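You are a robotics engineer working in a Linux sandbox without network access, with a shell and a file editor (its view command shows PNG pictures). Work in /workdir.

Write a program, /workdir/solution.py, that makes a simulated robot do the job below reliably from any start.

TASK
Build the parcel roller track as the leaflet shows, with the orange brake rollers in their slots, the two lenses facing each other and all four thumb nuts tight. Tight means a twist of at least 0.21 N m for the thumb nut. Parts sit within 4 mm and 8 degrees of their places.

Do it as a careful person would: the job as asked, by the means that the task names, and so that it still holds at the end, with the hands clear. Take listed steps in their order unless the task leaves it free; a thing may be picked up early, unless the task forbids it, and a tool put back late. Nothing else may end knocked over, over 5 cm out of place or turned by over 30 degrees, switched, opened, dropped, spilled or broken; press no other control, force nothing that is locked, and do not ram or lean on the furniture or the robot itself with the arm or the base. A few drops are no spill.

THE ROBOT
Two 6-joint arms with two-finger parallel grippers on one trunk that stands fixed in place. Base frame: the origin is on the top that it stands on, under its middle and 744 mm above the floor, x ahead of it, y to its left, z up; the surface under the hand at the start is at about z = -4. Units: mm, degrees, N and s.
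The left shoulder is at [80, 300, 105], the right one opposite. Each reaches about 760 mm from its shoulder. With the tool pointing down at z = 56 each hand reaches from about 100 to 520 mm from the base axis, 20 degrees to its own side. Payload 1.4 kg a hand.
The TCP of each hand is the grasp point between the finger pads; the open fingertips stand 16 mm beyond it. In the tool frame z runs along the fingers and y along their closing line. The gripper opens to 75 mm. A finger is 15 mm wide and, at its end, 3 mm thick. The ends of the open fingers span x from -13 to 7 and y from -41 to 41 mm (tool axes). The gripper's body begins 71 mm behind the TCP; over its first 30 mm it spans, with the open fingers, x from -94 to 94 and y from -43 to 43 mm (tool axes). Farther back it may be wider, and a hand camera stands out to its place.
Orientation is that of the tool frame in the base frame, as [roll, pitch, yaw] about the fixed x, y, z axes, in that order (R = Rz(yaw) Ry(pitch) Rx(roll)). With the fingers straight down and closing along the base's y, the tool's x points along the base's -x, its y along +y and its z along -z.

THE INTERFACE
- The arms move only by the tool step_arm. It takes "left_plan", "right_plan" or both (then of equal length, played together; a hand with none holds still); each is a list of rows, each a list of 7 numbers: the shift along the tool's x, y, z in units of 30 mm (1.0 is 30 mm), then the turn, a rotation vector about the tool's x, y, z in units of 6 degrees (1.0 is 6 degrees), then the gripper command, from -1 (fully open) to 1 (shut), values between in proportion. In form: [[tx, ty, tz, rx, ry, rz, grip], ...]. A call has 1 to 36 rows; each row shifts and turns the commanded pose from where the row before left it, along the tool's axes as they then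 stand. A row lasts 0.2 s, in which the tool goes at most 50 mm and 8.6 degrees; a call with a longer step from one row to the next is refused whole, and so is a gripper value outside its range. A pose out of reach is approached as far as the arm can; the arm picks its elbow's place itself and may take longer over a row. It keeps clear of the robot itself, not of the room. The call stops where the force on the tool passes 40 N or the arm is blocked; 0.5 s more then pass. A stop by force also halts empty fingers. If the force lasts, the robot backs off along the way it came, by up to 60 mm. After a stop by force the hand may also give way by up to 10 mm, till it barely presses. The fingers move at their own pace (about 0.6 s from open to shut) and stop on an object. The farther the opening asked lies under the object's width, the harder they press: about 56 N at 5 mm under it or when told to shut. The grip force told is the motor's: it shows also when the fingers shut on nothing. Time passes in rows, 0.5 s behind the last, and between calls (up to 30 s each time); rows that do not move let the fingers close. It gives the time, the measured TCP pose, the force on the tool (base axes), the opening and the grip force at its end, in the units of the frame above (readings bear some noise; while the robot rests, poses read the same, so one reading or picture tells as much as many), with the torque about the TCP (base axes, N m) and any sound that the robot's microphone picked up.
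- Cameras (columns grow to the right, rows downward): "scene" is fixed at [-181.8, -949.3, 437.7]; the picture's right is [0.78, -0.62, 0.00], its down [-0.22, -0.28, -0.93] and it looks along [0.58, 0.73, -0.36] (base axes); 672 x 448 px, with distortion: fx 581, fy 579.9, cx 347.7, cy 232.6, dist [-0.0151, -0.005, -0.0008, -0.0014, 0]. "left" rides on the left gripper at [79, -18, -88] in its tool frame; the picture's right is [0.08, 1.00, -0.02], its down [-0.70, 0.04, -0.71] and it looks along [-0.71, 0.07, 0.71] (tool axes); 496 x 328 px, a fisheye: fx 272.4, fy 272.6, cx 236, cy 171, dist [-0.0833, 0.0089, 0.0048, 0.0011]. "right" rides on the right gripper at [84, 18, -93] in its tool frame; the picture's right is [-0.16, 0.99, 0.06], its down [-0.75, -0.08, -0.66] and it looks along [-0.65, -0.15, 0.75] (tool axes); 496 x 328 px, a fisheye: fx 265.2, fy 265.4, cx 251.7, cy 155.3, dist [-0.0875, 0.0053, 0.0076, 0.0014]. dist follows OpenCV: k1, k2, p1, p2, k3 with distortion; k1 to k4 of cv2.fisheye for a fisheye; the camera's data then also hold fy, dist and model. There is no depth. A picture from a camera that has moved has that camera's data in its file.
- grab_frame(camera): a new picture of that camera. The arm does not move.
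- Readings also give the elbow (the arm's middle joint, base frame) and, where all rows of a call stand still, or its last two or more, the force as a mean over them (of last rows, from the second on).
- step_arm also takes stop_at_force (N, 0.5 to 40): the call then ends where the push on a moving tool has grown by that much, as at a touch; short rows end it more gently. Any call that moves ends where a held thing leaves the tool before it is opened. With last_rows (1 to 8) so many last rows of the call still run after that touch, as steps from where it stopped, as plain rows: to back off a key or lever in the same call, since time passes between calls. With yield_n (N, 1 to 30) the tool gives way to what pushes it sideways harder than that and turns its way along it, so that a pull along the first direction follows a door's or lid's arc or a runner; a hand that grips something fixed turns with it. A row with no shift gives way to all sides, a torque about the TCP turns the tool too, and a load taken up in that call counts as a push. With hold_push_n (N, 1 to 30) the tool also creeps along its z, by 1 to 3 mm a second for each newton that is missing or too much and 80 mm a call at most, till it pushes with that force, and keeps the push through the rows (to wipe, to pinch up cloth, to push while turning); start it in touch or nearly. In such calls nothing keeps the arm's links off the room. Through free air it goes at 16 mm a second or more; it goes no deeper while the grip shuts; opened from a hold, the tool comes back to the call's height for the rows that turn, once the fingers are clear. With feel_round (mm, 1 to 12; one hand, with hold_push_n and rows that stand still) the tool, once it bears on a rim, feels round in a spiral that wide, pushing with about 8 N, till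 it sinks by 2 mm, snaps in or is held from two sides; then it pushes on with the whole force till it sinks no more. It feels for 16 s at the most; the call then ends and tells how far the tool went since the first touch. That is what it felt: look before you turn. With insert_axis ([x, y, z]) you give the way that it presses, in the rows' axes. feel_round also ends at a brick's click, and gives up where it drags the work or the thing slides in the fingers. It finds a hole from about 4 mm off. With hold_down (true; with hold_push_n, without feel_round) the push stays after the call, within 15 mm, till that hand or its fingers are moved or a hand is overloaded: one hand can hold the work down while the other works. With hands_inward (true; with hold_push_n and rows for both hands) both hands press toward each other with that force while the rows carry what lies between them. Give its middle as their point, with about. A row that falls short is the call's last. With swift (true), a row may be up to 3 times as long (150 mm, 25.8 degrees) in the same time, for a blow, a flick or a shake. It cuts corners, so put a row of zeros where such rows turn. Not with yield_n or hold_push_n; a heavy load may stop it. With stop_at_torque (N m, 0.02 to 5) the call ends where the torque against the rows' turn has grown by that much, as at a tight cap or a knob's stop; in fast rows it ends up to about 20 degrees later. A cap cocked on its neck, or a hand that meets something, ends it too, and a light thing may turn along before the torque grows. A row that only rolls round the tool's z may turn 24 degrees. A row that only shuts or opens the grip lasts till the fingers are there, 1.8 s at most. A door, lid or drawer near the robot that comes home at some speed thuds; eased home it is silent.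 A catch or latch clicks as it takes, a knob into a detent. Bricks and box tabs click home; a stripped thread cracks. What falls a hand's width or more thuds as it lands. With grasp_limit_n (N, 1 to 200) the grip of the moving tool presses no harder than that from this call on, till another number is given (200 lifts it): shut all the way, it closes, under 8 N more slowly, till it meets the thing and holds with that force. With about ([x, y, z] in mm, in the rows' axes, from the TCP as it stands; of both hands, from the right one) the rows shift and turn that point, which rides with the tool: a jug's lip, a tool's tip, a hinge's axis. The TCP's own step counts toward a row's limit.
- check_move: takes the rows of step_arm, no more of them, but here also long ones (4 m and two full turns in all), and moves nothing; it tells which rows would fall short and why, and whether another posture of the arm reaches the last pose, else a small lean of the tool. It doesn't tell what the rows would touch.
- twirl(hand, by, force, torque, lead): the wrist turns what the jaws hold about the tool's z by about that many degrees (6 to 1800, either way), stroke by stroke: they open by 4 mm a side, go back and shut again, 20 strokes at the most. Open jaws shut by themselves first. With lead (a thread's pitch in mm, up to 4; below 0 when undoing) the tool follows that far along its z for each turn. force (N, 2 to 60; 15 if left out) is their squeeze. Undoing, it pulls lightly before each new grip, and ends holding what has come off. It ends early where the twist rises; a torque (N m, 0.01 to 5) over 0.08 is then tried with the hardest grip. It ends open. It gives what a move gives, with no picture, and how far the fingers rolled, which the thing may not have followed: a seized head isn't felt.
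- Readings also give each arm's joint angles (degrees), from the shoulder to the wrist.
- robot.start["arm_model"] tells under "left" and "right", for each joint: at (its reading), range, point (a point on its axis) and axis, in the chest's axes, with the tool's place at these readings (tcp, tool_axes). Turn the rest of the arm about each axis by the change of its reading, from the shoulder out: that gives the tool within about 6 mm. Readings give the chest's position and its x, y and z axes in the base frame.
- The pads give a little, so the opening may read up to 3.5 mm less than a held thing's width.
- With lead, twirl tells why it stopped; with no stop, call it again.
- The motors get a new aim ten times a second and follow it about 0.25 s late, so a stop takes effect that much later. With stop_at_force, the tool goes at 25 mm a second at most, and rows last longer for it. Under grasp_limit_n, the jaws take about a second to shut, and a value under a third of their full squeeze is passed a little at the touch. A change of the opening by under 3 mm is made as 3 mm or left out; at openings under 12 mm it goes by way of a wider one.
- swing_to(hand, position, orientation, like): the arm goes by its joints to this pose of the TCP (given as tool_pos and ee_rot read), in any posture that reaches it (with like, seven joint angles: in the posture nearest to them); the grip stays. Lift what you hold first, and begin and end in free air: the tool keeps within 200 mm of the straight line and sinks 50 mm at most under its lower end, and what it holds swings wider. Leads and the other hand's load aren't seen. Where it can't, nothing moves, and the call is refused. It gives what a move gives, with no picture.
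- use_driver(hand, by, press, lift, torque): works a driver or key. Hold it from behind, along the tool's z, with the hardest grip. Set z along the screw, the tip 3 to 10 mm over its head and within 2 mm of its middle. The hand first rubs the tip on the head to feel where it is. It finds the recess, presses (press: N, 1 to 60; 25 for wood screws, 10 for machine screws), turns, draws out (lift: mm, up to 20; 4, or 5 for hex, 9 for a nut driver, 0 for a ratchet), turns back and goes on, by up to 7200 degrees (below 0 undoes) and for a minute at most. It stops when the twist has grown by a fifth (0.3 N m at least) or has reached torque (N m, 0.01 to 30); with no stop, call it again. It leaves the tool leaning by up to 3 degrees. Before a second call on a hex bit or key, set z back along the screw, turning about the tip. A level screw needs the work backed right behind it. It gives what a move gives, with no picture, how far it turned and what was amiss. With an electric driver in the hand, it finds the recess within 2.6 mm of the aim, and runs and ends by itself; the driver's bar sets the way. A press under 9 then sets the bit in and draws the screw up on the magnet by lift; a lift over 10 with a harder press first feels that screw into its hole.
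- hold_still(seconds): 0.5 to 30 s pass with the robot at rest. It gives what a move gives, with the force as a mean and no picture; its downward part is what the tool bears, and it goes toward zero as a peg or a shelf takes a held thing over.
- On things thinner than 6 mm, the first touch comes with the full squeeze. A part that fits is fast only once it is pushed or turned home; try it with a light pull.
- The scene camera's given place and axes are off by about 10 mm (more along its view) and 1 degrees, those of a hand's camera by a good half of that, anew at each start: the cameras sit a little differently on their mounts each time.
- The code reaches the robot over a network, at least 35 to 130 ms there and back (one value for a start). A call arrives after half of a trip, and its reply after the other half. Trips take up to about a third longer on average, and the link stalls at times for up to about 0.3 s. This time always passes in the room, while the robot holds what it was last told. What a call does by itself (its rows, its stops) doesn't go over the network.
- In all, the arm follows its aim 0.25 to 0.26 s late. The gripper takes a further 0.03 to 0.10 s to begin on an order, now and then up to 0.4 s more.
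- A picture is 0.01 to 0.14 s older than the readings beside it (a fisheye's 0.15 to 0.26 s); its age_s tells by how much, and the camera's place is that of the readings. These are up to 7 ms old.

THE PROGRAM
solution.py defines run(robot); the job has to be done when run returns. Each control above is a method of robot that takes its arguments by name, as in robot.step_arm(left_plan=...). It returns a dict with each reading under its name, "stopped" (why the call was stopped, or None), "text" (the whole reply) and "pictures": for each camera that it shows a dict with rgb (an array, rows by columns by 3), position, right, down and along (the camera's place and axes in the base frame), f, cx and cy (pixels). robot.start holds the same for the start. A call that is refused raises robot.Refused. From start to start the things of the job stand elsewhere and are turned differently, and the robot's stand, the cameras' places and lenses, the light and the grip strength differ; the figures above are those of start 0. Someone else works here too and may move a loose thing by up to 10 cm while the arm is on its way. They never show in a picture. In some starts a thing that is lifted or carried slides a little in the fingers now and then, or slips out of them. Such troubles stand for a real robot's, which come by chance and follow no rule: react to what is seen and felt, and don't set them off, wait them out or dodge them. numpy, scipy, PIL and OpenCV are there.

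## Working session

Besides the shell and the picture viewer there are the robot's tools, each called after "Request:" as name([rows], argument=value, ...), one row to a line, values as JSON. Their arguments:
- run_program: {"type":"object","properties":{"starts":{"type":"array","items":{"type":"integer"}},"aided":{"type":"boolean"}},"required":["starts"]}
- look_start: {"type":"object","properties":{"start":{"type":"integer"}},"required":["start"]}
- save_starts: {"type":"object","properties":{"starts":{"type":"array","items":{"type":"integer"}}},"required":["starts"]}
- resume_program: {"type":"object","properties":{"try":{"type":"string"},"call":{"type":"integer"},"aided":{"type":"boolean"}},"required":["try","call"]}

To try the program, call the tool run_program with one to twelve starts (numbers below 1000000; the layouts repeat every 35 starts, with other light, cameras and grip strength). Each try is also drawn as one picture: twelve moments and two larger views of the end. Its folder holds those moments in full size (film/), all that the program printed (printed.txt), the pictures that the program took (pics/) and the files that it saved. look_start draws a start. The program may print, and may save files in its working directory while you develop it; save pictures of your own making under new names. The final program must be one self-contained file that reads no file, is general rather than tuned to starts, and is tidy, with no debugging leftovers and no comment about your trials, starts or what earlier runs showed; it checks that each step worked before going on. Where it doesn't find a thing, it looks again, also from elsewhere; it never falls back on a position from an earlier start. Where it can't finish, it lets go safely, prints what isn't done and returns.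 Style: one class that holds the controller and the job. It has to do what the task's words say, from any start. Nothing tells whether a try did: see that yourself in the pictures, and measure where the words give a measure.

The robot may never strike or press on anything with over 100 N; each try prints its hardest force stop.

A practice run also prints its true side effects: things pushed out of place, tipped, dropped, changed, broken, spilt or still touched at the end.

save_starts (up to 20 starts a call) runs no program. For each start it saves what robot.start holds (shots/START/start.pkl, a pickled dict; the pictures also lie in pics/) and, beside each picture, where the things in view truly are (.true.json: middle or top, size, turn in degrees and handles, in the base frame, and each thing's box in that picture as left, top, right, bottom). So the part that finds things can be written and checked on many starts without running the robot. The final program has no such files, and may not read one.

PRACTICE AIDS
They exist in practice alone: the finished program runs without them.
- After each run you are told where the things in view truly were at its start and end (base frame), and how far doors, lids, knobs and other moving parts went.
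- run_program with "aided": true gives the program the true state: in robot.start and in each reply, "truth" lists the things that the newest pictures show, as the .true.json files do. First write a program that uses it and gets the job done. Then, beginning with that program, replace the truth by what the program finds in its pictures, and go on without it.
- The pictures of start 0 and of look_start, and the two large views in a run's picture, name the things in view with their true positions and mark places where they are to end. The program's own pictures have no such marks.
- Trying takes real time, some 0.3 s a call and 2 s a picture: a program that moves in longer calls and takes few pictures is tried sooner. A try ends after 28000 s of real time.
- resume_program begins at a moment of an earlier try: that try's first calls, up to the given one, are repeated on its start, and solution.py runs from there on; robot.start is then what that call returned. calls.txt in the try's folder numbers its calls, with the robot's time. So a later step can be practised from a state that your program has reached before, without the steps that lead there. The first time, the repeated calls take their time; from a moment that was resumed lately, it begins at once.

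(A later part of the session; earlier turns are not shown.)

```bash
cd /workdir; cat src/10_model.py src/20_vision.py
```

```text
    # ---- Kinematics

    def links(self, hand, joints):
        """The frames of the six joints and of the tool, for one set of joint angles or many."""
        frames = [pose(self.arm[hand].foot)]
        for offset, axis, angle in zip(LINKS, AXES, np.radians(joints).T[..., None, None]):
            cross = np.zeros((4, 4))
            cross[:3, :3] = np.cross(np.eye(3), axis)
            frames.append(frames[-1] @ (pose(offset) + np.sin(angle) * cross + (1 - np.cos(angle)) * (cross @ cross)))
        return frames[1:] + [frames[-1] @ pose(TCP)]

    def joints_for(self, hand, tools):
        """Joint angles for one tool pose or many; NaN where it is out of reach."""
        turn = tools[..., :3, :3]
        wrist = tools[..., :3, 3] - turn @ TCP - self.arm[hand].foot
        swing = np.arctan2(wrist[..., 1], wrist[..., 0])
        cos, sin = np.cos(swing)[..., None], np.sin(swing)[..., None]
        outward, across = cos * turn[..., 0, :] + sin * turn[..., 1, :], cos * turn[..., 1, :] - sin * turn[..., 0, :]
        pitch = np.arctan2(outward[..., 2], turn[..., 2, 2]) % (2 * np.pi)
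        out = np.hypot(wrist[..., 0], wrist[..., 1]) - LINKS[1, 0] - LINKS[4, 2] * np.sin(pitch)
        up = wrist[..., 2] - LINKS[1, 2] - LINKS[4, 2] * np.cos(pitch)
        upper, fore = np.linalg.norm(LINKS[2:4], axis=1)
        cosine = (out ** 2 + up ** 2 - upper ** 2 - fore ** 2) / (2 * upper * fore)
        bend = np.arccos(np.where(np.abs(cosine) < 1, cosine, np.nan))
        shoulder = np.arctan2(out, up) - np.arctan2(fore * np.sin(bend), upper + fore * np.cos(bend))
        elbow = bend - np.arctan2(LINKS[3, 0], LINKS[3, 2])
        return np.degrees(np.stack([swing, shoulder, elbow, pitch - shoulder - elbow,
                                    -np.arcsin(np.clip(across[..., 2], -1, 1)),
                                    np.arctan2(across[..., 0], across[..., 1])], -1))

    def torques(self, hand, joints, weights):
        """What the joints bear in N m under weights, each given as (link, N, place on the link)."""
        frames = np.array(self.links(hand, joints))
        axes, torques = np.einsum("kij,kj->ki", frames[:6, :3, :3], AXES), np.zeros(6)
        for link, weight, place in weights:
            levers = apply(frames[link], place) - frames[:6, :3, 3]
            torques += weight / 1000 * np.cross(levers, axes)[:, 2] * (np.arange(6) <= link)
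        return torques

    def stand(self, hand):
        """Takes the arm from where it is read to stand to where it truly stands."""
        arm = self.arm[hand]
        return pose(arm.foot) @ nudge(self.mean[arm.stand]) @ pose(-arm.foot)

    def posture(self, hand):
        """The true joint angles."""
        arm = self.arm[hand]
        return arm.joints + arm.sag - PLAY * arm.play + self.mean[arm.offsets] + self.mean[arm.slack]

    def posture_for(self, hand, tools):
        """The true joint angles for true tool poses; NaN where the arm can't take them."""
        joints = self.joints_for(hand, inverse(self.stand(hand)) @ tools)
        return np.where(self.leeway(hand, joints)[..., None] >= 0, joints, np.nan)

    def leeway(self, hand, joints):
        """How far true joint angles stay from the nearest limit, from bringing the wrist over the foot and from full stretch.

        A stand that seems shifted outward doesn't add to the arm's reach.
        """
        offsets, shift = self.mean[self.arm[hand].offsets], complex(*self.mean[self.arm[hand].stand][:2])
        margins = np.minimum(joints - np.maximum(offsets, 0) - LIMITS[0], LIMITS[1] - joints + np.minimum(offsets, 0))
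        spans = np.exp(-1j * np.radians(np.cumsum(joints[..., 1:4], -1))) * (LINKS[2:5] @ (1, 0, 1j))  # outward + 1j * upward
        outreach = LINKS[1, 0] + spans.real.sum(-1)
        reserve = np.abs(spans[..., :2]).sum(-1) - np.abs(spans[..., :2].sum(-1))
        reserve -= 1.1 * np.maximum((shift * np.exp(-1j * np.radians(joints[..., 0]))).real, 0)
        return np.min([margins.min(-1), (outreach - 35) / 4, 1.3 * reserve], 0)

    def eased(self, hand, tools):
        """Tool poses, leaned outward about the load or the fingertips as far as the wrist's limit requires."""
        arm, shape, tools = self.arm[hand], tools.shape, tools.reshape(-1, 4, 4).copy()
        point = arm.held.local[:3, 3] if arm.held else np.array([0, 0, FINGER[0][0]])
        pivots, most = apply(tools, [point])[:, 0], LIMITS[1, 3] + min(self.mean[arm.offsets][3], 0) - 1.5
        for _ in range(5):
            joints = np.nan_to_num(self.joints_for(hand, inverse(self.stand(hand)) @ tools))
            swing, lean = np.radians(joints[:, 0]), 0.7 * np.clip(joints[:, [3]] - most, 0, 7)
            turns = Rotation.from_rotvec(lean * np.column_stack([np.sin(swing), -np.cos(swing), 0 * swing]), degrees=True)
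            tools[:, :3, :3] = turns.as_matrix() @ tools[:, :3, :3]
            tools[:, :3, 3] = pivots - tools[:, :3, :3] @ point
        return tools.reshape(shape)

    # ---- The estimate

    def unknowns(self, spreads, values=0.0):
        """Adds unknowns to the filter and returns where they stand in it."""
        first, count = len(self.mean), len(spreads)
        self.mean = np.append(self.mean, np.zeros(count) + values)
        self.cov = np.pad(self.cov, (0, count))
        self.cov[first:, first:] = np.diag(np.square(spreads))
        return slice(first, first + count)

    def loosen(self, where, spreads, keep=1.0):
        """Keeps a share of what is known of some unknowns and adds doubt to them."""
        keep = np.zeros(len(spreads)) + keep
        self.mean[where] *= keep
        self.cov[where] *= keep[:, None]
        self.cov[:, where] *= keep
        self.cov[where, where] += np.diag(np.square(spreads))

    def observe(self, slopes, surplus, noise):
        """Updates the estimate by how far some measurements exceed what it foretold."""
        gain = self.cov @ slopes.T @ np.linalg.inv(slopes @ self.cov @ slopes.T + np.diag(np.square(noise)))
        self.mean, self.cov = self.mean + gain @ surplus, self.cov - gain @ slopes @ self.cov

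    @property
    def size(self):
        return self.mean[0]

    @property
    def bench(self):
        return self.mean[1]

    def tool_frame(self, hand):
        """The tool's true pose and how it moves with each unknown."""
        arm, stand = self.arm[hand], self.stand(hand)
        frames = stand @ np.array(self.links(hand, self.posture(hand)))
        axes = np.einsum("kij,kj->ki", frames[:6, :3, :3], AXES)
        slopes = np.zeros((6, len(self.mean)))
        slopes[:, arm.slack] = slopes[:, arm.offsets] = np.hstack([np.radians(np.cross(frames[:6, :3, 3], axes)), axes]).T
        slopes[:, arm.stand] = adjoint(stand @ pose(arm.foot))
        return frames[-1], slopes

    def frame(self, thing):
        """A thing's true pose and how it moves with each unknown. It rides on the bench, a hand or another part."""
        if thing.parent is None:
            below, slopes = pose((0, 0, self.bench)), np.zeros((6, len(self.mean)))
            slopes[2, 1] = 1
        elif thing.parent in HANDS:
            below, slopes = self.tool_frame(thing.parent)
        else:
            below, slopes = self.frame(thing.parent)
            slopes[:3, 0] += below[:3, :3] @ thing.local[:3, 3]
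            below = below @ pose((self.size - 1) * thing.local[:3, 3])
        delta = self.mean[thing.delta]
        shifted = below @ thing.local @ pose(delta[:3])
        slopes[:, thing.delta] = adjoint(shifted)
        return shifted @ pose(turn=rot(delta[3:])), slopes

    def where(self, thing):
        return self.frame(thing)[0]

    def tool(self, hand):
        return self.tool_frame(hand)[0]

    def new_thing(self, kind, parent, local, spreads):
        return Record(kind=kind, parent=parent, local=local, delta=self.unknowns(spreads), mesh=self.meshes.get(kind),
                      share=None, points=0, sides=np.zeros(4))

    def attach(self, thing, parent, local, spreads):
        thing.parent, thing.local = parent, local
        self.loosen(thing.delta, spreads, keep=0.0)

    def allow_slip(self, part, spreads):
        """Adds doubt to a held part's pose: shifts and turns between the pads, in the tool's axes."""
        root = adjoint(inverse(part.local) @ pose(PADS)) * spreads
        self.cov[part.delta, part.delta] += root @ root.T

    def doubt(self, part, amount):
        """Allows for a part having moved by about so many mm."""
        if part.parent in HANDS:
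            self.allow_slip(part, np.minimum(amount, [50, 0.5, 50, 0.5, 50, 0.5]) * [1, 0.2, 1.3, 0.6, 2.2, 0.5])
        elif part.parent is None:
            self.loosen(part.delta, self.lying(part.kind, amount))
        else:
            self.loosen(part.delta, amount * np.append(np.full(4, 0.7), np.full(2, min(40 / SIGNS[part.kind].reach, 1))))

    def scale_of(self, thing):
        return self.size if thing.kind in self.meshes else 1.0

    # ---- Pictures

    @staticmethod
    def camera_pose(picture):
        axes = np.column_stack([picture["right"], picture["down"], picture["along"]])
        return pose(picture["position"], Rotation.from_matrix(axes).as_matrix())

    @staticmethod
    def lens_of(picture):
        angles = np.linspace(0, np.pi, 1000)
        powers = np.minimum(angles, 1.4)[:, None] ** np.array([2, 4, 6, 8])
        return Record(angles=angles, radii=angles * (1 + powers @ np.asarray(picture["dist"])[:4]),
                      focal=np.array([picture["f"], picture["fy"]]), centre=np.array([picture["cx"], picture["cy"]]))

    @staticmethod
    def project(lens, points):
        """Pixels of points given in the camera's frame."""
        off_axis = np.hypot(points[..., 0], points[..., 1]) + 1e-9
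        radius = np.interp(np.arctan2(off_axis, points[..., 2]), lens.angles, lens.radii)
        return lens.centre + lens.focal * points[..., :2] * (radius / off_axis)[..., None]

    @staticmethod
    def rays(lens, pixels):
        flat = (pixels - lens.centre) / lens.focal
        angle = np.interp(np.linalg.norm(flat, axis=-1), lens.radii, lens.angles)[..., None]
        return np.concatenate([unit(flat) * np.sin(angle), np.cos(angle)], -1)

    @staticmethod
    def sample(shot, layer, pixels):
        return cv2.remap(np.asarray(shot.layers[layer], np.float32), pixels.astype(np.float32), None, cv2.INTER_LINEAR)

    def develop(self, hand, picture):
        """Balances a picture's colours and maps how well each pixel fits each of the kit's colours."""
        raw = picture["rgb"].astype(np.float32)
        lens = self.lens_of(picture)
        rows, columns = np.indices(raw.shape[:2])
        radius = np.hypot(columns - lens.centre[0], rows - lens.centre[1]).astype(int)
        ring = np.bincount(radius.ravel(), raw.mean(2).ravel()) / np.maximum(np.bincount(radius.ravel()), 1)
        valid = radius < np.flatnonzero(ring > 14).max() - 3
        valid[[0, -1]] = valid[:, [0, -1]] = False
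        some = cv2.blur(raw, (3, 3))[valid][::23] + 1
        cast = np.median(some / some.mean(1, keepdims=True), 0)
        rgb = raw * (80 / cast / max(np.median(some.mean(1)), 25)).astype(np.float32)
        soft = cv2.GaussianBlur(rgb, (0, 0), 0.8)
        hue, saturation, value = cv2.split(cv2.cvtColor(soft, cv2.COLOR_RGB2HSV))
        chroma = saturation * value
        purity = chroma / (value + 12)
        vivid, tinted = np.clip((purity - 0.2) / 0.16, 0, 1), np.clip((purity - 0.08) / 0.1, 0, 1)
        light = np.log(soft.mean(2) + 10)
        relief = np.clip(light - cv2.medianBlur((36 * light).astype(np.uint8), 71) / np.float32(36), -0.7, 0.7) * (1 - vivid)
        layers = dict(rgb=rgb, valid=valid, vivid=vivid, light=light, chroma=chroma, bright=relief, dark=-relief)
        for tone, (middle, width) in HUES.items():
            fit = np.clip(2.5 - 2.5 * np.abs(wrap(hue - middle)) / width, 0, 1)
            layers[tone] = vivid * fit * np.minimum(chroma / 70, 1)
            layers[tone, "tint"] = fit * (0.7 * tinted + 0.3 * vivid)
        return Record(hand=hand, lens=lens, shape=valid.shape, layers=layers, stance=self.stance())

    # ---- Fitting models to pictures

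    def scenery(self, resting=None):
        """Everything that is known, each with its pose. One arm may be thought at rest."""
        things = [(part, self.where(part)) for part in self.parts]
        things += [(thing, pose([0, 0, self.bench])) for thing in self.furniture]
        for hand, arm in self.arm.items():
            posture = REST[hand] if hand == resting else self.posture(hand)
            frames = [*self.stand(hand) @ np.array(self.links(hand, posture)), pose(arm.foot)]
            things += [(arm.fingers, frames[6])] + [(body, frames[min(link, 6)]) for link, body in arm.hull.items()]
        return things

    def stage(self, shot):
        """Everything that may show in a picture, each with its pose in the camera's frame.

        A camera sees its own hand's load always the same way, and so always with the same error: the bias.
        """
        arm = self.arm[shot.hand]
        back = inverse(self.where(arm.camera))
        return [(thing, back @ frame @ nudge(self.mean[arm.bias]) if thing is arm.held else back @ frame)
                for thing, frame in self.scenery() if thing is not arm.hull[7]]

    def cast(self, stage, rays):
        """What each ray from the camera meets first: its distance, the thing, the face and the face's tone and normal."""
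        hits = Record(depth=np.full(len(rays), np.inf), thing=np.full(len(rays), -1), face=np.zeros(len(rays), int),
                      tone=np.full(len(rays), TONES.index("bench")), normal=np.zeros((len(rays), 3)))
        for number, (thing, frame) in enumerate(stage):
            shape, scale = thing.mesh, self.scale_of(thing)
            eye, local = -frame[:3, 3] @ frame[:3, :3] / scale, rays @ frame[:3, :3] + 1e-9
            low, high = (shape.low - eye) / local, (shape.high - eye) / local
            near = np.flatnonzero(np.maximum(np.minimum(low, high).max(1), 0) < np.maximum(low, high).min(1))
            if not len(near):
                continue
            rate = local[near] @ shape.planes[:, :3].T + 1e-12
            reach = -(shape.planes[:, :3] @ eye + shape.planes[:, 3]) / rate
            entries = np.where(rate < 0, reach, -np.inf)
            entry = np.maximum.reduceat(entries, shape.starts, axis=1)
            leave = np.minimum.reduceat(np.where(rate > 0, reach, np.inf), shape.starts, axis=1)
            entry = np.where((entry < leave) & (entry > 0), entry, np.inf)
            depth, solid = entry.min(1), entry.argmin(1)
            first = depth * scale < hits.depth[near]
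            face, near = np.where(shape.owners == solid[:, None], entries, -np.inf).argmax(1)[first], near[first]
            hits.depth[near], hits.thing[near], hits.face[near] = depth[first] * scale, number, face
            hits.tone[near], hits.normal[near] = shape.tones[face], shape.planes[face, :3] @ frame[:3, :3].T
        return hits

    def outline(self, shot, thing, stage):
        """Points on the edges of a thing that should show in a picture, with what should lie on either side."""
        number = [other is thing for other, _ in stage].index(True)
        frame, shape, scale, lens = stage[number][1], thing.mesh, self.scale_of(thing), shot.lens
        eye = -frame[:3, 3] @ frame[:3, :3] / scale
        heights = shape.planes[:, :3] @ eye + shape.planes[:, 3]
        facing = heights[shape.edges[:, 2:]] > 0
        chosen = (facing[:, 0] != facing[:, 1]) | (facing.all(1) & shape.sharp)
        edges, crease = shape.edges[chosen], facing.all(1)[chosen]
        start, end = (apply(frame, shape.corners[edges[:, k]] * scale) for k in (0, 1))
        arcs = 2 * np.arcsin(np.linalg.norm(unit(start) - unit(end), axis=1) / 2) + 1e-9
        total = np.cumsum(arcs) * lens.focal[0]
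        marks = np.arange(1, total[-1], np.clip(total[-1] / 350, 2.5, 5))
        which = np.searchsorted(total, marks)
        rest = (total[which] - marks) / lens.focal[0]
        pulls = np.sin([rest, arcs[which] - rest]) / np.linalg.norm([start[which], end[which]], axis=2)
        points = end[which] + (start - end)[which] * (pulls[0] / pulls.sum(0))[:, None]
        pixels = self.project(lens, points)
        shown = np.flatnonzero(self.sample(shot, "valid", pixels[None])[0] > 0.99) if len(pixels) else []
        if len(shown) < 8:
            return None
        which, points, pixels = which[shown], points[shown], pixels[shown]
        along = unit(self.project(lens, points + 0.1 * unit(end - start)[which]) - pixels)
        normals = along[:, ::-1] * (1, -1)
        count, depth = len(points), np.linalg.norm(points, axis=1)
        hits = self.cast(stage, np.vstack([self.rays(lens, pixels - 1.8 * normals), self.rays(lens, pixels + 1.8 * normals),
                                           unit(points)]))
        depths, tones, faces = (array.reshape(3, count) for array in (hits.depth, hits.tone, hits.face))
        own = hits.thing.reshape(3, count) == number
        own &= shape.owners[np.where(own, faces, 0)] == shape.owners[edges[which, 2]]
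        up = self.where(self.arm[shot.hand].camera)[2, :3]
        surface = np.where((hits.thing < 0)[:, None], up, hits.normal).reshape(3, count, 3)
        folded = (tones[0] == tones[1]) & ((surface[0] * surface[1]).sum(1) < CREASE)
        keep = (depths[2] > depth - 0.8) & (own | (depths > 0.95 * depth - 3))[:2].all(0) & own[:2].any(0)
        keep &= np.where(crease[which], folded & own[:2].all(0), (tones[0] != tones[1]) | folded)
        keep &= (tones[:2] != TONES.index("arm")).all(0)
        slants = heights[edges[which, 2:]] * scale / depth[:, None]  # at a grazing angle paint mirrors and loses its colour
        painted = shape.sharp[chosen][which] & (shape.tones[edges[which, 2]] < len(HUES))
        keep &= ~(painted & ((slants > 0.025) & (slants < 0.2)).any(1))
        if keep.sum() < 8:
            return None
        shade = np.log(np.array([SHADES[tone] for tone in TONES])[tones] * (0.7 + 0.3 * surface @ up))
        flip = ~own[0]
        sign = np.where(flip, -1, 1)
        return Record(frame=frame, points=points[keep], pixels=pixels[keep], normals=(normals * sign[:, None])[keep],
                      inner=np.where(flip, tones[1], tones[0])[keep], outer=np.where(flip, tones[0], tones[1])[keep],
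                      contrast=((shade[0] - shade[1]) * sign)[keep], edges=edges[which][keep])

    def edge_scores(self, shot, line, pixels, gap):
        """How much the picture looks like the expected edges (rows) at trial places (columns), from 0 to 1."""
        inside, outside = pixels - gap * line.normals[:, None], pixels + gap * line.normals[:, None]
        step = self.sample(shot, "light", inside) - self.sample(shot, "light", outside)
        trust = np.clip(line.contrast / 0.6, -1, 1)[:, None]
        step = np.maximum(step * np.minimum(1, 1 + trust), -step * np.minimum(1, 1 - trust))
        scores = np.maximum(step ** 2 / (step ** 2 + 0.02), 0.7 * self.sample(shot, "vivid", outside))
        scores *= 1 - self.sample(shot, "vivid", inside)
        for tone, name in enumerate(HUES):
            rows = np.flatnonzero(line.inner == tone)
            if len(rows):
                within, beyond = (self.sample(shot, (name, "tint"), at[rows]) for at in (inside, outside))
                strong, weak = (self.sample(shot, "chroma", at[rows]) for at in (inside, outside))
                change = step[rows] ** 2 + (0.4 * np.log((strong + 8) / (weak + 8))) ** 2
                fold = within * beyond * change / (change + 0.02)
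                beyond *= np.clip(3 * weak / (strong + 1) - 1.3, 0, 1)
                scores[rows] = np.where((line.outer[rows] == tone)[:, None], fold, within * (1 - beyond))
        return scores * (self.sample(shot, "valid", outside) > 0.99)

    def pixel_slopes(self, shot, thing, line):
        """How each outline point moves in the picture with the thing's shift, turn (camera's axes) and size."""
        lever = line.points - line.frame[:3, 3]
        moves = np.concatenate([np.broadcast_to(np.eye(3), (len(lever), 3, 3)),
                                np.radians(np.cross(np.eye(3), line.points[:, None])),
                                lever[:, None] / self.size], 1)
        return (self.project(shot.lens, line.points[:, None] + 1e-3 * moves) - line.pixels[:, None]) / 1e-3

    def seen_slopes(self, shot, thing):
        """How the thing's shift, turn and size as the camera sees them follow from the unknowns."""
        arm = self.arm[shot.hand]
        (camera, camera_slopes), (frame, slopes) = self.frame(arm.camera), self.frame(thing)
        slopes[:, arm.bias] = adjoint(frame) * (thing is arm.held)
        return np.vstack([adjoint(inverse(camera)) @ (slopes - camera_slopes), np.eye(1, len(self.mean))])

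    def search(self, shot, line, slopes, root):
        """The likeliest of many trial poses, in units of the present doubt."""
        rows = np.unique(np.linspace(0, len(slopes) - 1, 130).astype(int))
        few = Record(**{name: getattr(line, name)[rows] for name in ("pixels", "normals", "inner", "outer", "contrast")})
        moves = np.einsum("nkc,kj->njc", slopes[rows], root)
        across = np.einsum("njc,nc->nj", moves, few.normals)
        spreads, ways = np.linalg.eigh(across.T @ across / len(rows))
        spreads = np.sqrt(np.maximum(spreads, 1e-9))
        trials = self.random.normal(size=(int(np.clip(150 * spreads[-1], 200, 1500)), 7)) * np.minimum(spreads, 1.3) @ ways.T
        trials[0] = 0
        for gap in np.clip(spreads[-1] * np.array([0.5, 0.3, 0.15, 0]), 2, 5):
            scores = self.edge_scores(shot, few, few.pixels[:, None] + trials @ moves, gap).mean(0)
            best = trials[np.argsort(0.004 * (trials ** 2).sum(1) - scores)[:15]]
            jitter = self.random.normal(size=(240, 7)) * np.minimum(0.4 * gap / spreads, 0.4) @ ways.T
            trials = np.vstack([best, np.repeat(best, 16, 0) + jitter])
        return best[0]

    def edges_near(self, shot, line):
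        """The picture's edges across each outline point: their offsets in pixels and how well they fit."""
        offsets = np.arange(-6, 6.1, 0.5)
        places = line.pixels[:, None] + offsets[:, None] * line.normals[:, None]
        along = line.normals[:, None, ::-1] * (1, -1)
        profile = sum(self.sample(shot, "rgb", places + shift * along) for shift in (-1, 0, 1)) / 3
        slope = np.linalg.norm(profile[:, 4:] + profile[:, 3:-1] - profile[:, 1:-3] - profile[:, :-4], axis=2)
        before, here, after = slope[:, :-2], slope[:, 1:-1], slope[:, 2:]
        peak = (here > before) & (here >= after)
        found = offsets[3:-3] + 0.25 * peak * (after - before) / np.maximum(2 * here - before - after, 1e-6)
        strongest = cv2.dilate(here, np.ones((1, 11), np.uint8)) + 1e-6
        return found, self.edge_scores(shot, line, places[:, 3:-3], 2.0) * peak * (here / strongest) ** 2

    def match(self, shot, thing, need=0.3):
        """Fits one thing to a picture and updates the estimate. Returns the share of its outline that was found."""
        before = self.mean.copy()
        line = self.outline(shot, thing, self.stage(shot))
        if line is None:
            return None
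        seen = self.seen_slopes(shot, thing)
        values, ways = np.linalg.eigh(seen @ self.cov @ seen.T)
        values = np.sqrt(np.maximum(values, 1e-12))
        root, gain = ways * values, self.cov @ seen.T @ (ways / values)
        slopes = self.pixel_slopes(shot, thing, line)
        guess, moved = np.zeros(10), 0.0
        if np.linalg.norm(np.einsum("nkc,nc->nk", slopes, line.normals) @ root, axis=1).mean() > 1.2:
            guess[:7], moved = self.search(shot, line, slopes, root), np.inf
        for _ in range(3):
            if moved:
                self.mean = before + gain @ guess[:7]
                line = self.outline(shot, thing, self.stage(shot))
                if line is None:
                    self.mean = before
                    return None
                slopes = self.pixel_slopes(shot, thing, line)
            # The last three columns stand for blur that fattens or shifts the whole outline.
            rim = (line.inner != line.outer) * np.sign(line.contrast)
            design = np.column_stack([np.einsum("nkc,nc->nk", slopes, line.normals) @ root, 0.3 * rim, 0.15 * line.normals])
            found, fits = self.edges_near(shot, line)
            start = design[:, :7] @ guess[:7]
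            found = found + start[:, None]
            noise = 0.6 ** 2 * max(1, len(found) / 70)
            for width in (2.5, 1.8, 1.3, 1.0, 0.8, 0.7, 0.7):
                votes = fits * np.exp(-0.5 * ((found - (design @ guess)[:, None]) / width) ** 2)
                support = votes.sum(1)
                weights = support ** 2 / (support ** 2 + 0.1) / noise
                information = design.T @ (design * weights[:, None]) + np.eye(10)
                guess = np.linalg.solve(information, design.T @ (weights * (votes * found).sum(1) / (support + 1e-9)))
            moved = np.abs(design[:, :7] @ guess[:7] - start).mean()
            if moved < 1.0:
                break
        share, thing.points = float(np.minimum(support * 1.5, 1).mean()), len(support)
        self.report(shot, thing, line, share, guess, support)  # DEV
        if share < need or guess[:7] @ guess[:7] > 45:
            self.mean = before
            return 0.0
        self.mean = before + gain @ guess[:7]
        self.cov = self.cov - gain @ (np.eye(7) - np.linalg.inv(information)[:7, :7]) @ gain.T
        self.cov = (self.cov + self.cov.T) / 2
        if thing.kind in BLOCKS and share > 0.5:
            self.weigh_sides(shot, thing)
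        return share

    def weigh_sides(self, shot, block):
        """Gathers evidence on which side of the sensor or the reflector bears the lens: there it lacks the body's colour."""
        stage, frame = self.stage(shot), inverse(self.where(self.arm[shot.hand].camera)) @ self.where(block)
        for side in range(4):
            face = frame @ pose(turn=rot([0, 0, 90 * side]))
            points = apply(face, self.size * box([12], (-2.5, 2.5), (KIT.lens_z - 2, KIT.lens_z + 2, 14, 20)))
            pixels, depths = self.project(shot.lens, points)[None], np.linalg.norm(points, axis=1)
            breadth = -unit(points[0]) @ face[:3, 0] * 2 * KIT.lens_r * shot.lens.focal[0] / depths[0]
            if self.sample(shot, "valid", pixels).min() > 0.99 and (self.cast(stage, unit(points)).depth > depths - 4).all():
                lens, body = self.sample(shot, "chroma", pixels).reshape(2, 2, 2).mean((0, 2))
                block.sides[side] += np.clip(breadth / 5 - 0.8, 0, 2) * np.clip(2.6 - 4 * lens / (body + 1), -1, 1)

    def snap(self, hand):
        picture = self.robot.grab_frame(camera=hand)["pictures"][hand]
        self.read(hand, self.camera_pose(picture) @ inverse(self.arm[hand].camera.local))
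        return self.develop(hand, picture)

    def rematch(self, shot, thing, amounts):
        """Fits a thing as if it had moved by each of some amounts. The farther off, the better it has to fit to be believed."""
        start, trials = (self.mean, self.cov), []
        corners = np.clip(box(*zip(thing.mesh.low, thing.mesh.high)), -50, 50)
        before = apply(self.where(thing), corners)
        for number, amount in enumerate(amounts):
            self.mean, self.cov = (array.copy() for array in start)
            self.doubt(thing, amount)
            share = self.match(shot, thing, need=0.4 if number else 0.3)
            moved = np.linalg.norm(apply(self.where(thing), corners) - before, axis=1).max()
            trials.append(((share or 0) - (number > 0) * min(0.07 + 0.012 * moved, 0.2), share, self.mean, self.cov))
            if share is None or share > 0.85:
                break
        _, share, self.mean, self.cov = max(trials, key=lambda trial: trial[0])
        return share

    def look(self, hand, focus=None):
        """Takes a picture and fits all that is near to it. The hand's load and a part in focus may have moved a little."""
        shot = self.snap(hand)
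        eye = self.where(self.arm[hand].camera)[:3, 3]
        for thing in sorted(self.parts, key=lambda thing: CLEAREST_FIRST.index(thing.kind)):
            if thing.parent == hand or thing is focus:
                thing.share = self.rematch(shot, thing, (0.25 * (thing.parent == hand), 2.5, 6))
            else:
                thing.share = self.match(shot, thing) if np.linalg.norm(self.where(thing)[:3, 3] - eye) < 450 else None
        return shot
```

```bash
cd /workdir; cat exp/ov.py | head -40; OMP_NUM_THREADS=1 python3 exp/ov.py 037_start162 3 1 439-445 450-459 508-514 537 2>&1 | tail -3; grep -h "left the tool" -B3 runs/03[157]_start*/say.txt | cut -c1-160 | grep -v "^--" | head -60
```

```text
# overlay viewer: ov.py run cols zoom call call ... (calls: nearest picture at or before; a-b ranges); env RAW=1 no overlay
exec(open('exp/off.py').read())
import os
class Run:
    def __init__(s,run):
        s.dir='runs/'+run;s.r=pickle.load(open(s.dir+'/rec.pkl','rb'));s.snaps=[n for n in s.r['notes'] if n['what']=='snap']
        cps=sorted(glob.glob(s.dir+'/cp_*.pkl'));st=int(run.split('start')[1].split('_')[0])
        s.j=j=Dev.__new__(Dev);j.notes=[];j.out=sys.stdout;j.robot=Record(log=[]);j.restore(cps[0]);j.reply={}
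        for a in j.arm.values(): a.bias=getattr(a,"bias",slice(-6,None))
        s.pics=sorted((p for p in glob.glob(s.dir+'/pics/*.png') if not os.path.basename(p).startswith('000')),key=lambda p:int(os.path.basename(p).split('_')[0]))
        j.meshes={k:mesh(v) for k,v in kit_solids().items()};j.report=lambda *a:None
    def at(s,call,after=True):
        k=max(i for i,n in enumerate(s.snaps) if n['call']<=call);n=s.snaps[k];j=s.j
        j.parts=[]
        for kind,par_,local,delta in n['parts']:
            j.parts.append(Record(kind=kind,parent=j.parts[0] if par_=='base' else par_,local=local,delta=delta,mesh=j.meshes[kind],share=None,sides=np.zeros(4)))
        j.base=j.parts[0] if j.parts else None;m=n.get('after',n['mean']) if after else n['mean']
        m=np.append(m,np.zeros(6));j.mean=m.copy();j.cov=n['cov'].astype(float) if 'cov' in n else np.eye(len(m))*1e-4
        for (h,a),x,w in zip(j.arm.items(),n['stance'],n['widths']): a.joints,a.sag,a.play=x;a.width=w;a.fingers.mesh=finger_mesh(round(w))
        path=s.pics[k-len(s.snaps)];assert n['hand'] in path
        s.note=n;return j.develop(n['hand'],load_pic(path))
if __name__=='__main__' and 'ov.py' in sys.argv[0]:
    R=Run(sys.argv[1]);cols,z=int(sys.argv[2]),float(sys.argv[3]);ims=[]
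    calls=[]
    for a in sys.argv[4:]:
        calls+=[n['call'] for n in R.snaps if int(a.split('-')[0])<=n['call']<=int(a.split('-')[1])] if '-' in a else [int(a)]
    for c in calls:
        sh=R.at(c)
        if os.environ.get('RAW'): R.j.parts=[];R.j.furniture=[]
        R.j.furniture=[];im=draw(R.j,sh,z)[::-1,::-1].copy();cv2.putText(im,f"{R.note['call']} {sh.hand}",(4,16),0,.55,(0,255,255),1);ims.append(im)
    sheet(ims,cols)
658   nut 0.78 2.55 [  8.84 -17.53   0.     0.     0.    -2.63]
660 stroke False 1840.0 [-0.24  1.37  0.89  0.35 -0.21 -1.3 ] 23.7
665   nut 0.69 1.93 [  8.84 -17.46   0.     0.     0.    -2.6 ]
667 EXTRA step_arm {'stopped': 'stopped in row 33 (right hand): the held thing left the tool; the commanded pose is now the measured one'}
934 wrench [-0.05, 0.28, 0.09] [-2.8, 0.3, 0.3] [ 0.14  0.6  -0.91  0.49  0.02  1.54]
935 wrench [-0.05, 0.34, 0.08] [-1.1, 0.4, 0.1] [ 0.11  0.73 -1.11  0.6   0.03  1.71]
936 wrench [-0.08, 0.12, 0.06] [-1.7, 1.2, -0.3] [ 0.14  0.65 -1.01  0.53  0.08  1.43]
938 EXTRA step_arm {'stopped': 'stopped in row 27 (left hand): the held thing left the tool; the commanded pose is now the measured one'}
169 at grip 0.73 [-0.51  0.64 -0.84 -0.51 -0.63  0.99]
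170 width 17.6 17.69
172 held 0.69 [ 3.12 -0.34  0.36 -0.6  -0.08 -0.68]
173 EXTRA step_arm {'stopped': 'stopped in row 9 (right hand): the held thing left the tool; the commanded pose is now the measured one'}
163 at grip 0.79 [ 0.31  0.15 -1.15  0.15  0.2   0.12]
164 width 16.6 16.74
166 held 0.74 [ 1.62  0.11 -0.03  0.07 -0.05  0.12]
167 EXTRA step_arm {'stopped': 'stopped in row 6 (right hand): the held thing left the tool; the commanded pose is now the measured one'}
843 wrench [-0.05, 0.15, 0.07] [-1.6, -0.6, -0.8] [ 0.08  0.55 -0.58  0.22  0.02  1.18]
844 wrench [-0.03, 0.11, 0.09] [-1.5, 0.5, 0.6] [ 0.05  0.77 -0.86  0.45  0.05  1.25]
845 wrench [-0.14, 0.22, 0.13] [-0.8, 0.6, 0.4] [ 0.11  0.88 -1.01  0.57  0.04  1.61]
847 EXTRA step_arm {'stopped': 'stopped in row 15 (left hand): the held thing left the tool; the commanded pose is now the measured one'}
1053 wrench [-0.01, 0.13, 0.06] [-0.1, -2.0, 0.0] [-0.16  0.57 -0.64  0.39  0.1   1.3 ]
1054 wrench [-0.01, 0.11, 0.1] [-1.1, -1.2, 0.6] [-0.22  0.47 -0.48  0.34  0.02  1.33]
1055 wrench [-0.06, -0.08, 0.09] [-0.9, -1.7, 0.4] [-0.3   0.45 -0.45  0.31  0.03  1.55]
1057 EXTRA step_arm {'stopped': 'stopped in row 29 (right hand): the held thing left the tool; the commanded pose is now the measured one'}
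1068 wrench [-0.35, 0.05, -0.02] [-1.1, 0.8, -0.2] [ 0.02  0.53 -0.51  0.25 -0.05  1.36]
1069 wrench [-0.27, 0.08, 0.04] [-0.9, 0.2, -0.2] [ 0.01  0.6  -0.58  0.39 -0.08  1.16]
1070 wrench [-0.23, 0.13, 0.22] [-0.4, -1.2, -0.8] [-0.05  0.76 -0.75  0.46 -0.11  1.89]
1072 EXTRA step_arm {'stopped': 'stopped in row 11 (right hand): the held thing left the tool; the commanded pose is now the measured one'}
1085 wrench [-0.07, -0.03, 0.44] [0.5, -2.1, 0.2] [-0.09  0.63 -0.62  0.02 -0.13  3.58]
1086 wrench [-0.27, 0.1, 0.25] [-0.1, -0.2, 0.4] [-0.15  0.86 -0.83  0.35 -0.13  3.23]
1087 wrench [-0.03, 0.09, 0.06] [-0.7, -1.8, 0.4] [-0.27  0.76 -0.74  0.71 -0.16  1.04]
1089 EXTRA step_arm {'stopped': 'stopped in row 10 (right hand): the held thing left the tool; the commanded pose is now the measured one'}
1319 wrench [0.03, 0.0, 0.41] [1.7, 1.6, 3.1] [-0.08 -0.62  0.75 -0.99  0.2   2.83]
1320 wrench [0.07, -0.03, 0.32] [1.2, 1.2, 3.0] [-0.09 -0.63  0.8  -0.98  0.36  2.61]
1321 wrench [0.04, -0.02, 0.24] [1.6, 1.5, 0.7] [-0.07 -0.76  0.99 -1.02  0.53  2.04]
1323 EXTRA step_arm {'stopped': 'stopped in row 12 (right hand): the held thing left the tool; the commanded pose is now the measured one'}
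1416 == stop right 0.78 [ 0.  0. -1.] [-0.    0.   60.85] [ 223.07 -366.34] to [186.   0.] True t 2689.6
1424 at grip 0.73 [ 0.31 -0.4  -0.18 -0.13 -0.2   0.14]
1425 width 6.5 7.45
1426 EXTRA step_arm {'stopped': 'stopped in row 9 (right hand): the held thing left the tool; the commanded pose is now the measured one'}
1106 wrench [-0.12, 0.01, 0.09] [-2.4, 1.2, 0.2] [ 0.22  0.59 -0.88  0.59 -0.02  1.25]
1107 wrench [0.01, 0.25, 0.12] [-2.9, 0.6, 0.8] [ 0.26  0.66 -0.98  0.63 -0.    1.46]
1108 wrench [-0.12, -0.22, 0.1] [-3.5, 2.0, 0.5] [ 0.26  0.57 -0.84  0.51  0.    1.37]
1110 EXTRA step_arm {'stopped': 'stopped in row 32 (left hand): the held thing left the tool; the commanded pose is now the measured one'}
1018 wrench [-0.22, 0.03, 0.09] [0.2, -0.5, 0.3] [ 0.2   0.65 -0.83  0.49  0.    1.09]
1019 wrench [-0.32, 0.18, 0.12] [-0.4, 1.8, 0.1] [ 0.18  0.89 -1.11  0.6   0.01  1.57]
1020 wrench [-0.04, -0.02, 0.12] [-0.1, -1.1, 0.0] [ 0.17  0.77 -1.01  0.62  0.04  1.27]
1022 EXTRA step_arm {'stopped': 'stopped in row 22 (right hand): the held thing left the tool; the commanded pose is now the measured one'}
981 wrench [0.03, -0.03, 0.31] [-2.3, 0.0, 0.7] [ 0.21  0.75 -0.74  0.35  0.03  2.51]
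982 wrench [-0.02, -0.01, 0.26] [-2.0, 0.7, 0.4] [ 0.18  0.7  -0.7   0.36  0.01  2.18]
983 wrench [-0.01, 0.01, 0.19] [-2.0, 1.7, 0.0] [ 0.14  0.78 -0.73  0.4   0.04  1.96]
985 EXTRA step_arm {'stopped': 'stopped in row 31 (left hand): the held thing left the tool; the commanded pose is now the measured one'}
766   nut 0.81 2.3 [  9.24 -14.43   0.     0.     0.     0.79]
769 stroke False 2040.0 [ 0.06  0.45  1.72  0.55  0.43 -0.9 ] 26.6
775   nut 0.65 1.61 [  9.17 -14.59   0.     0.     0.     0.8 ]
777 EXTRA step_arm {'stopped': 'stopped in row 36 (right hand): the held thing left the tool; the commanded pose is now the measured one'}
923 wrench [0.1, 0.05, 0.29] [-0.1, -2.4, 2.6] [-0.07  0.15 -0.18 -0.36 -0.28  2.31]
924 wrench [0.16, 0.02, 0.26] [-0.7, -2.3, 1.2] [-0.04  0.42 -0.27 -0.19 -0.24  1.98]
925 wrench [0.04, 0.01, 0.17] [-1.6, -1.2, 0.9] [-0.25  0.46 -0.3  -0.1  -0.28  1.48]
927 EXTRA step_arm {'stopped': 'stopped in row 30 (right hand): the held thing left the tool; the commanded pose is now the measured one'}
```

View /workdir/tmp/a.png

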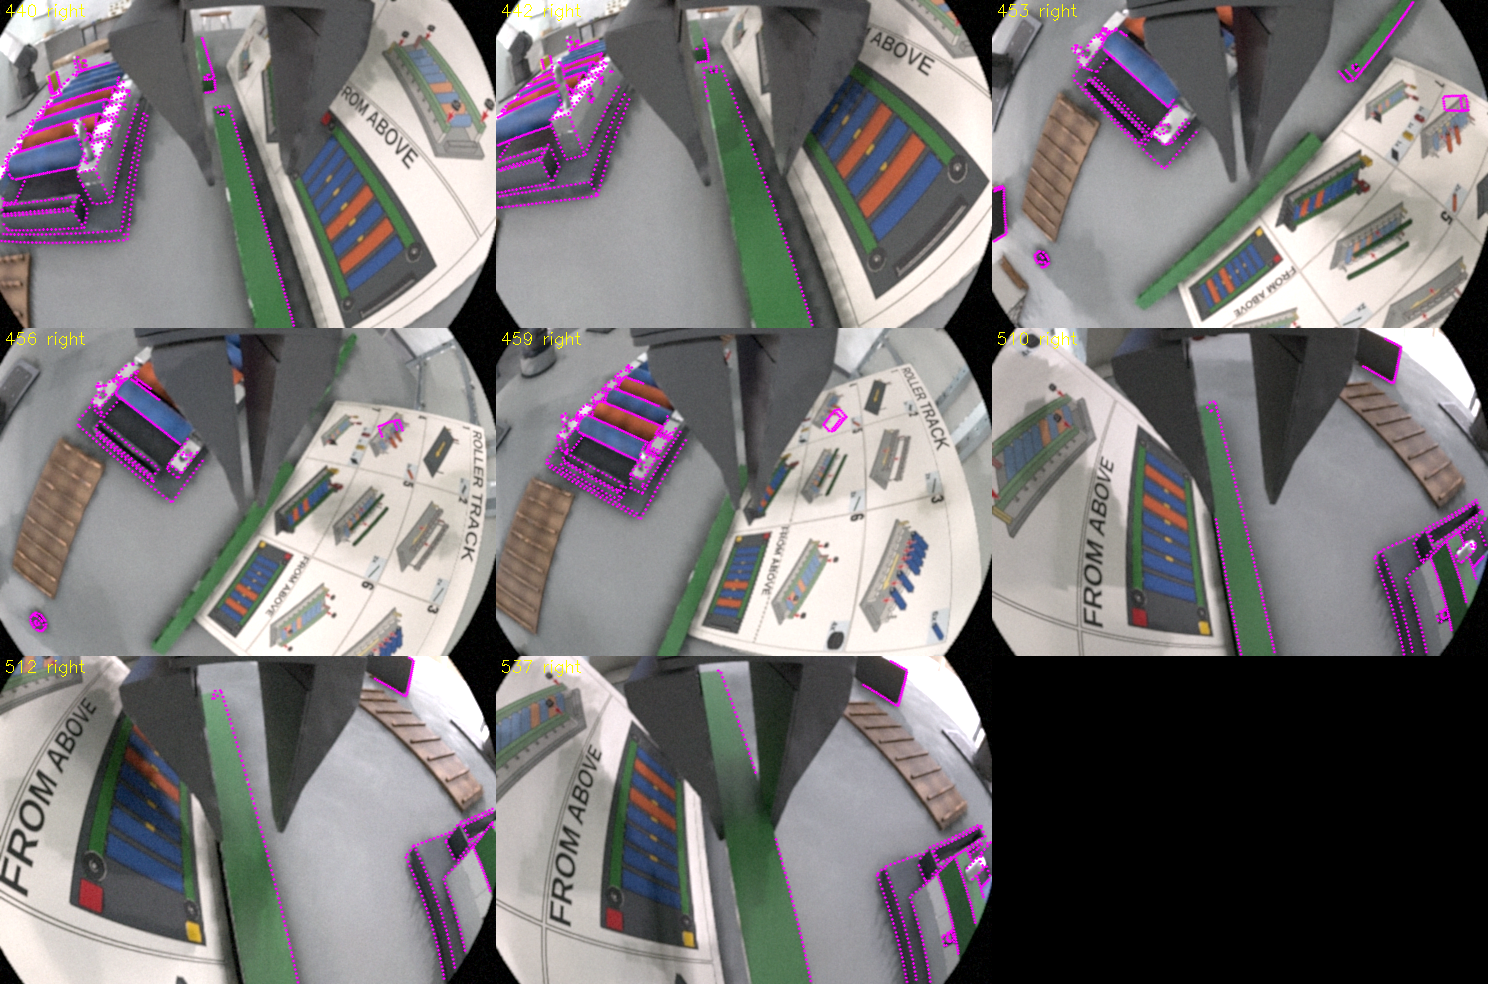

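```bash
cd /workdir; sed -n '/== sensor/,$p' runs/037_start157/say.txt | cut -c1-170 | grep -v "lens\|find" | head -70; for f in runs/*/say.txt; do grep -B1 "left the tool" $f | grep -E "^[0-9]+ (held|width|hover|near|watch|set)" | cut -c1-60 | sed "s|^|$f |"; done
```

```text
1199 == sensor left 2.59 [-0.   -0.21 -0.98] [ 0.    1.46 45.64] [108.69 405.87] to [-185.  -69.] True t 2544.9
1206 EXTRA step_arm {'left hand out of reach, approached as far as the arm can': "row 2 (row 2: the arm would meet the robot's body; short by 4.0 mm and 0.0 degrees)"}
1208 EXTRA step_arm {'left hand out of reach, approached as far as the arm can': "row 1 (row 1: the arm would meet the robot's body; short by 4.0 mm and 1.0 degrees)"}
1210 EXTRA step_arm {'left hand out of reach, approached as far as the arm can': "row 1 (row 1: the arm would meet the robot's body; short by 4.0 mm and 1.0 degrees)"}
1212 EXTRA step_arm {'left hand out of reach, approached as far as the arm can': "row 1 (row 1: the arm would meet the robot's body; short by 4.0 mm and 1.0 degrees)"}
1214 EXTRA step_arm {'left hand out of reach, approached as far as the arm can': "row 1 (row 1: the arm would meet the robot's body; short by 4.0 mm and 1.0 degrees)"}
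1215 at grip 0.75 [ -0.18   0.82 -27.99   0.77   1.64   0.6 ]
1218 EXTRA step_arm {'left hand out of reach, approached as far as the arm can': "row 2 (row 2: the arm would meet the robot's body; short by 4.0 mm and 0.0 degrees)"}
1220 EXTRA step_arm {'left hand out of reach, approached as far as the arm can': "row 1 (row 1: the arm would meet the robot's body; short by 5.0 mm and 1.0 degrees)"}
1222 EXTRA step_arm {'left hand out of reach, approached as far as the arm can': "row 1 (row 1: the arm would meet the robot's body; short by 5.0 mm and 0.0 degrees)"}
1224 EXTRA step_arm {'left hand out of reach, approached as far as the arm can': "row 1 (row 1: the arm would meet the robot's body; short by 6.0 mm and 0.0 degrees)"}
1226 EXTRA step_arm {'left hand out of reach, approached as far as the arm can': "row 1 (row 1: the arm would meet the robot's body; short by 5.0 mm and 0.0 degrees)"}
1227 at grip 0.84 [  1.08   1.76 -27.58   0.33  -0.38  -0.18]
1231 EXTRA step_arm {'left hand out of reach, approached as far as the arm can': "row 3 (row 3: the arm would meet the robot's body; short by 4.0 mm and 0.0 degrees)"}
1233 EXTRA step_arm {'left hand out of reach, approached as far as the arm can': "row 1 (row 1: the arm would meet the robot's body; short by 5.0 mm and 1.0 degrees)"}
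1235 EXTRA step_arm {'left hand out of reach, approached as far as the arm can': "row 1 (row 1: the arm would meet the robot's body; short by 5.0 mm and 1.0 degrees)"}
1237 EXTRA step_arm {'left hand out of reach, approached as far as the arm can': "row 1 (row 1: the arm would meet the robot's body; short by 4.0 mm and 1.0 degrees)"}
1239 EXTRA step_arm {'left hand out of reach, approached as far as the arm can': "row 1 (row 1: the arm would meet the robot's body; short by 5.0 mm and 1.0 degrees)"}
1240 at grip 0.83 [ -0.04   2.36 -27.7   -0.59  -2.01   0.03]
1240 TROUBLE the sensor can't be reached by the fingers
1252 == sensor left 6.82 [ 0.    0.1  -0.99] [-0.   -0.73 45.76] [108.95 405.43] to [-185.  -69.] True t 2612.6
1259 EXTRA step_arm {'left hand out of reach, approached as far as the arm can': "row 2 (row 2: the arm would meet the robot's body; short by 4.0 mm and 0.0 degrees)"}
1261 EXTRA step_arm {'left hand out of reach, approached as far as the arm can': "row 1 (row 1: the arm would meet the robot's body; short by 6.0 mm and 1.0 degrees)"}
1263 EXTRA step_arm {'left hand out of reach, approached as far as the arm can': "row 1 (row 1: the arm would meet the robot's body; short by 8.0 mm and 1.0 degrees)"}
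1265 EXTRA step_arm {'left hand out of reach, approached as far as the arm can': "row 1 (row 1: the arm would meet the robot's body; short by 8.0 mm and 1.0 degrees)"}
1267 EXTRA step_arm {'left hand out of reach, approached as far as the arm can': "row 1 (row 1: the arm would meet the robot's body; short by 8.0 mm and 1.0 degrees)"}
1268 at grip 0.79 [  0.4    0.64 -31.95  -0.14  -0.46   0.62]
1269 EXTRA step_arm {'left hand out of reach, approached as far as the arm can': "row 1 (row 1: the arm would meet the robot's body; short by 3.0 mm and 1.0 degrees)"}
1272 EXTRA step_arm {'left hand out of reach, approached as far as the arm can': "row 1 (row 1: the arm would meet the robot's body; short by 7.0 mm and 1.0 degrees)"}
1274 EXTRA step_arm {'left hand out of reach, approached as far as the arm can': "row 1 (row 1: the arm would meet the robot's body; short by 8.0 mm and 1.0 degrees)"}
1276 EXTRA step_arm {'left hand out of reach, approached as far as the arm can': "row 1 (row 1: the arm would meet the robot's body; short by 7.0 mm and 1.0 degrees)"}
1278 EXTRA step_arm {'left hand out of reach, approached as far as the arm can': "row 1 (row 1: the arm would meet the robot's body; short by 8.0 mm and 1.0 degrees)"}
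1280 EXTRA step_arm {'left hand out of reach, approached as far as the arm can': "row 1 (row 1: the arm would meet the robot's body; short by 8.0 mm and 1.0 degrees)"}
1281 at grip 0.88 [  0.08   0.75 -32.45  -0.26  -0.35   0.63]
1282 EXTRA step_arm {'left hand out of reach, approached as far as the arm can': "row 1 (row 1: the arm would meet the robot's body; short by 4.0 mm and 1.0 degrees)"}
1285 EXTRA step_arm {'left hand out of reach, approached as far as the arm can': "row 1 (row 1: the arm would meet the robot's body; short by 6.0 mm and 1.0 degrees)"}
1287 EXTRA step_arm {'left hand out of reach, approached as far as the arm can': "row 1 (row 1: the arm would meet the robot's body; short by 8.0 mm and 1.0 degrees)"}
1289 EXTRA step_arm {'left hand out of reach, approached as far as the arm can': "row 1 (row 1: the arm would meet the robot's body; short by 8.0 mm and 1.0 degrees)"}
1291 EXTRA step_arm {'left hand out of reach, approached as far as the arm can': "row 1 (row 1: the arm would meet the robot's body; short by 8.0 mm and 1.0 degrees)"}
1293 EXTRA step_arm {'left hand out of reach, approached as far as the arm can': "row 1 (row 1: the arm would meet the robot's body; short by 8.0 mm and 1.0 degrees)"}
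1294 at grip 0.85 [ -0.08   0.54 -32.58  -0.33  -0.32   0.7 ]
1294 TROUBLE the sensor can't be reached by the fingers
1308 == sensor left 13.22 [ 0.    0.1  -0.99] [-0.   -0.73 45.76] [108.74 405.77] to [-185.  -69.] True t 2677.3
1314 EXTRA step_arm {'left hand out of reach, approached as far as the arm can': "row 1 (row 1: the arm would meet the robot's body; short by 3.0 mm and 0.0 degrees)"}
1316 EXTRA step_arm {'left hand out of reach, approached as far as the arm can': "row 1 (row 1: the arm would meet the robot's body; short by 5.0 mm and 0.0 degrees)"}
1318 EXTRA step_arm {'left hand out of reach, approached as far as the arm can': "row 1 (row 1: the arm would meet the robot's body; short by 6.0 mm and 0.0 degrees)"}
1320 EXTRA step_arm {'left hand out of reach, approached as far as the arm can': "row 1 (row 1: the arm would meet the robot's body; short by 5.0 mm and 0.0 degrees)"}
1322 EXTRA step_arm {'left hand out of reach, approached as far as the arm can': "row 1 (row 1: the arm would meet the robot's body; short by 3.0 mm and 0.0 degrees)"}
1323 at grip 0.8 [ -0.55  -0.81 -28.15  -0.08  -0.04  -0.12]
1326 EXTRA step_arm {'left hand out of reach, approached as far as the arm can': "row 2 (row 2: the arm would meet the robot's body; short by 6.0 mm and 1.0 degrees)"}
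1328 EXTRA step_arm {'left hand out of reach, approached as far as the arm can': "row 1 (row 1: the arm would meet the robot's body; short by 7.0 mm and 1.0 degrees)"}
1330 EXTRA step_arm {'left hand out of reach, approached as far as the arm can': "row 1 (row 1: the arm would meet the robot's body; short by 7.0 mm and 1.0 degrees)"}
1332 EXTRA step_arm {'left hand out of reach, approached as far as the arm can': "row 1 (row 1: the arm would meet the robot's body; short by 8.0 mm and 1.0 degrees)"}
1334 EXTRA step_arm {'left hand out of reach, approached as far as the arm can': "row 1 (row 1: the arm would meet the robot's body; short by 7.0 mm and 1.0 degrees)"}
1335 at grip 0.79 [ -0.23   1.08 -26.72   0.17   0.19   0.29]
1338 EXTRA step_arm {'left hand out of reach, approached as far as the arm can': "row 4 (row 4: the arm would meet the robot's body; short by 4.0 mm and 0.0 degrees)"}
1340 EXTRA step_arm {'left hand out of reach, approached as far as the arm can': "row 1 (row 1: the arm would meet the robot's body; short by 6.0 mm and 1.0 degrees)"}
1342 EXTRA step_arm {'left hand out of reach, approached as far as the arm can': "row 1 (row 1: the arm would meet the robot's body; short by 5.0 mm and 0.0 degrees)"}
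1344 EXTRA step_arm {'left hand out of reach, approached as far as the arm can': "row 1 (row 1: the arm would meet the robot's body; short by 6.0 mm and 1.0 degrees)"}
1346 EXTRA step_arm {'left hand out of reach, approached as far as the arm can': "row 1 (row 1: the arm would meet the robot's body; short by 7.0 mm and 1.0 degrees)"}
1347 at grip 0.76 [ -0.42   0.63 -21.29  -0.21   0.17  -0.08]
1347 TROUBLE the sensor can't be reached by the fingers
1358 == sensor left 14.07 [-0.   -0.5  -0.87] [ 0.    3.5  44.86] [109.3  405.99] to [-185.  -69.] True t 2737.8
1362 EXTRA step_arm {'left hand out of reach, approached as far as the arm can': "row 5 (row 5: the arm would meet the robot's body; short by 6.0 mm and 0.0 degrees)"}
1365 EXTRA step_arm {'left hand out of reach, approached as far as the arm can': "row 1 (row 1: the arm would meet the robot's body; short by 6.0 mm and 0.0 degrees)"}
1367 EXTRA step_arm {'left hand out of reach, approached as far as the arm can': "row 1 (row 1: the arm would meet the robot's body; short by 8.0 mm and 0.0 degrees)"}
1369 EXTRA step_arm {'left hand out of reach, approached as far as the arm can': "row 1 (row 1: the arm would meet the robot's body; short by 9.0 mm and 0.0 degrees)"}
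1371 EXTRA step_arm {'left hand out of reach, approached as far as the arm can': "row 1 (row 1: the arm would meet the robot's body; short by 8.0 mm and 0.0 degrees)"}
1373 EXTRA step_arm {'left hand out of reach, approached as far as the arm can': "row 1 (row 1: the arm would meet the robot's body; short by 6.0 mm and 0.0 degrees)"}
1374 at grip 0.84 [ -0.82  -1.27 -44.45  -0.53  -0.16  -0.14]
runs/031_start132/say.txt 172 held 0.69 [ 3.12 -0.34  0.36 -0.6  -0.08 -0.68]
runs/031_start136/say.txt 166 held 0.74 [ 1.62  0.11 -0.03  0.07 -0.05  0.12]
runs/031_start136/say.txt 1425 width 6.5 7.45
runs/035_start144/say.txt 1091 width 27.9 29.28
runs/035_start145/say.txt 173 held 0.55 [ 0.18  0.15 -0.13  0.04  0.22 -0.02]
runs/035_start145/say.txt 194 width 17.2 17.51
runs/035_start155/say.txt 164 width 17.6 17.75
runs/037_start162/say.txt 446 width 17.6 18.29
```

```bash
cd /workdir; OMP_NUM_THREADS=1 python3 exp/ov.py 037_start157 3 1 1200-1240 2>&1 | tail -3
```

```text
(no output)
```

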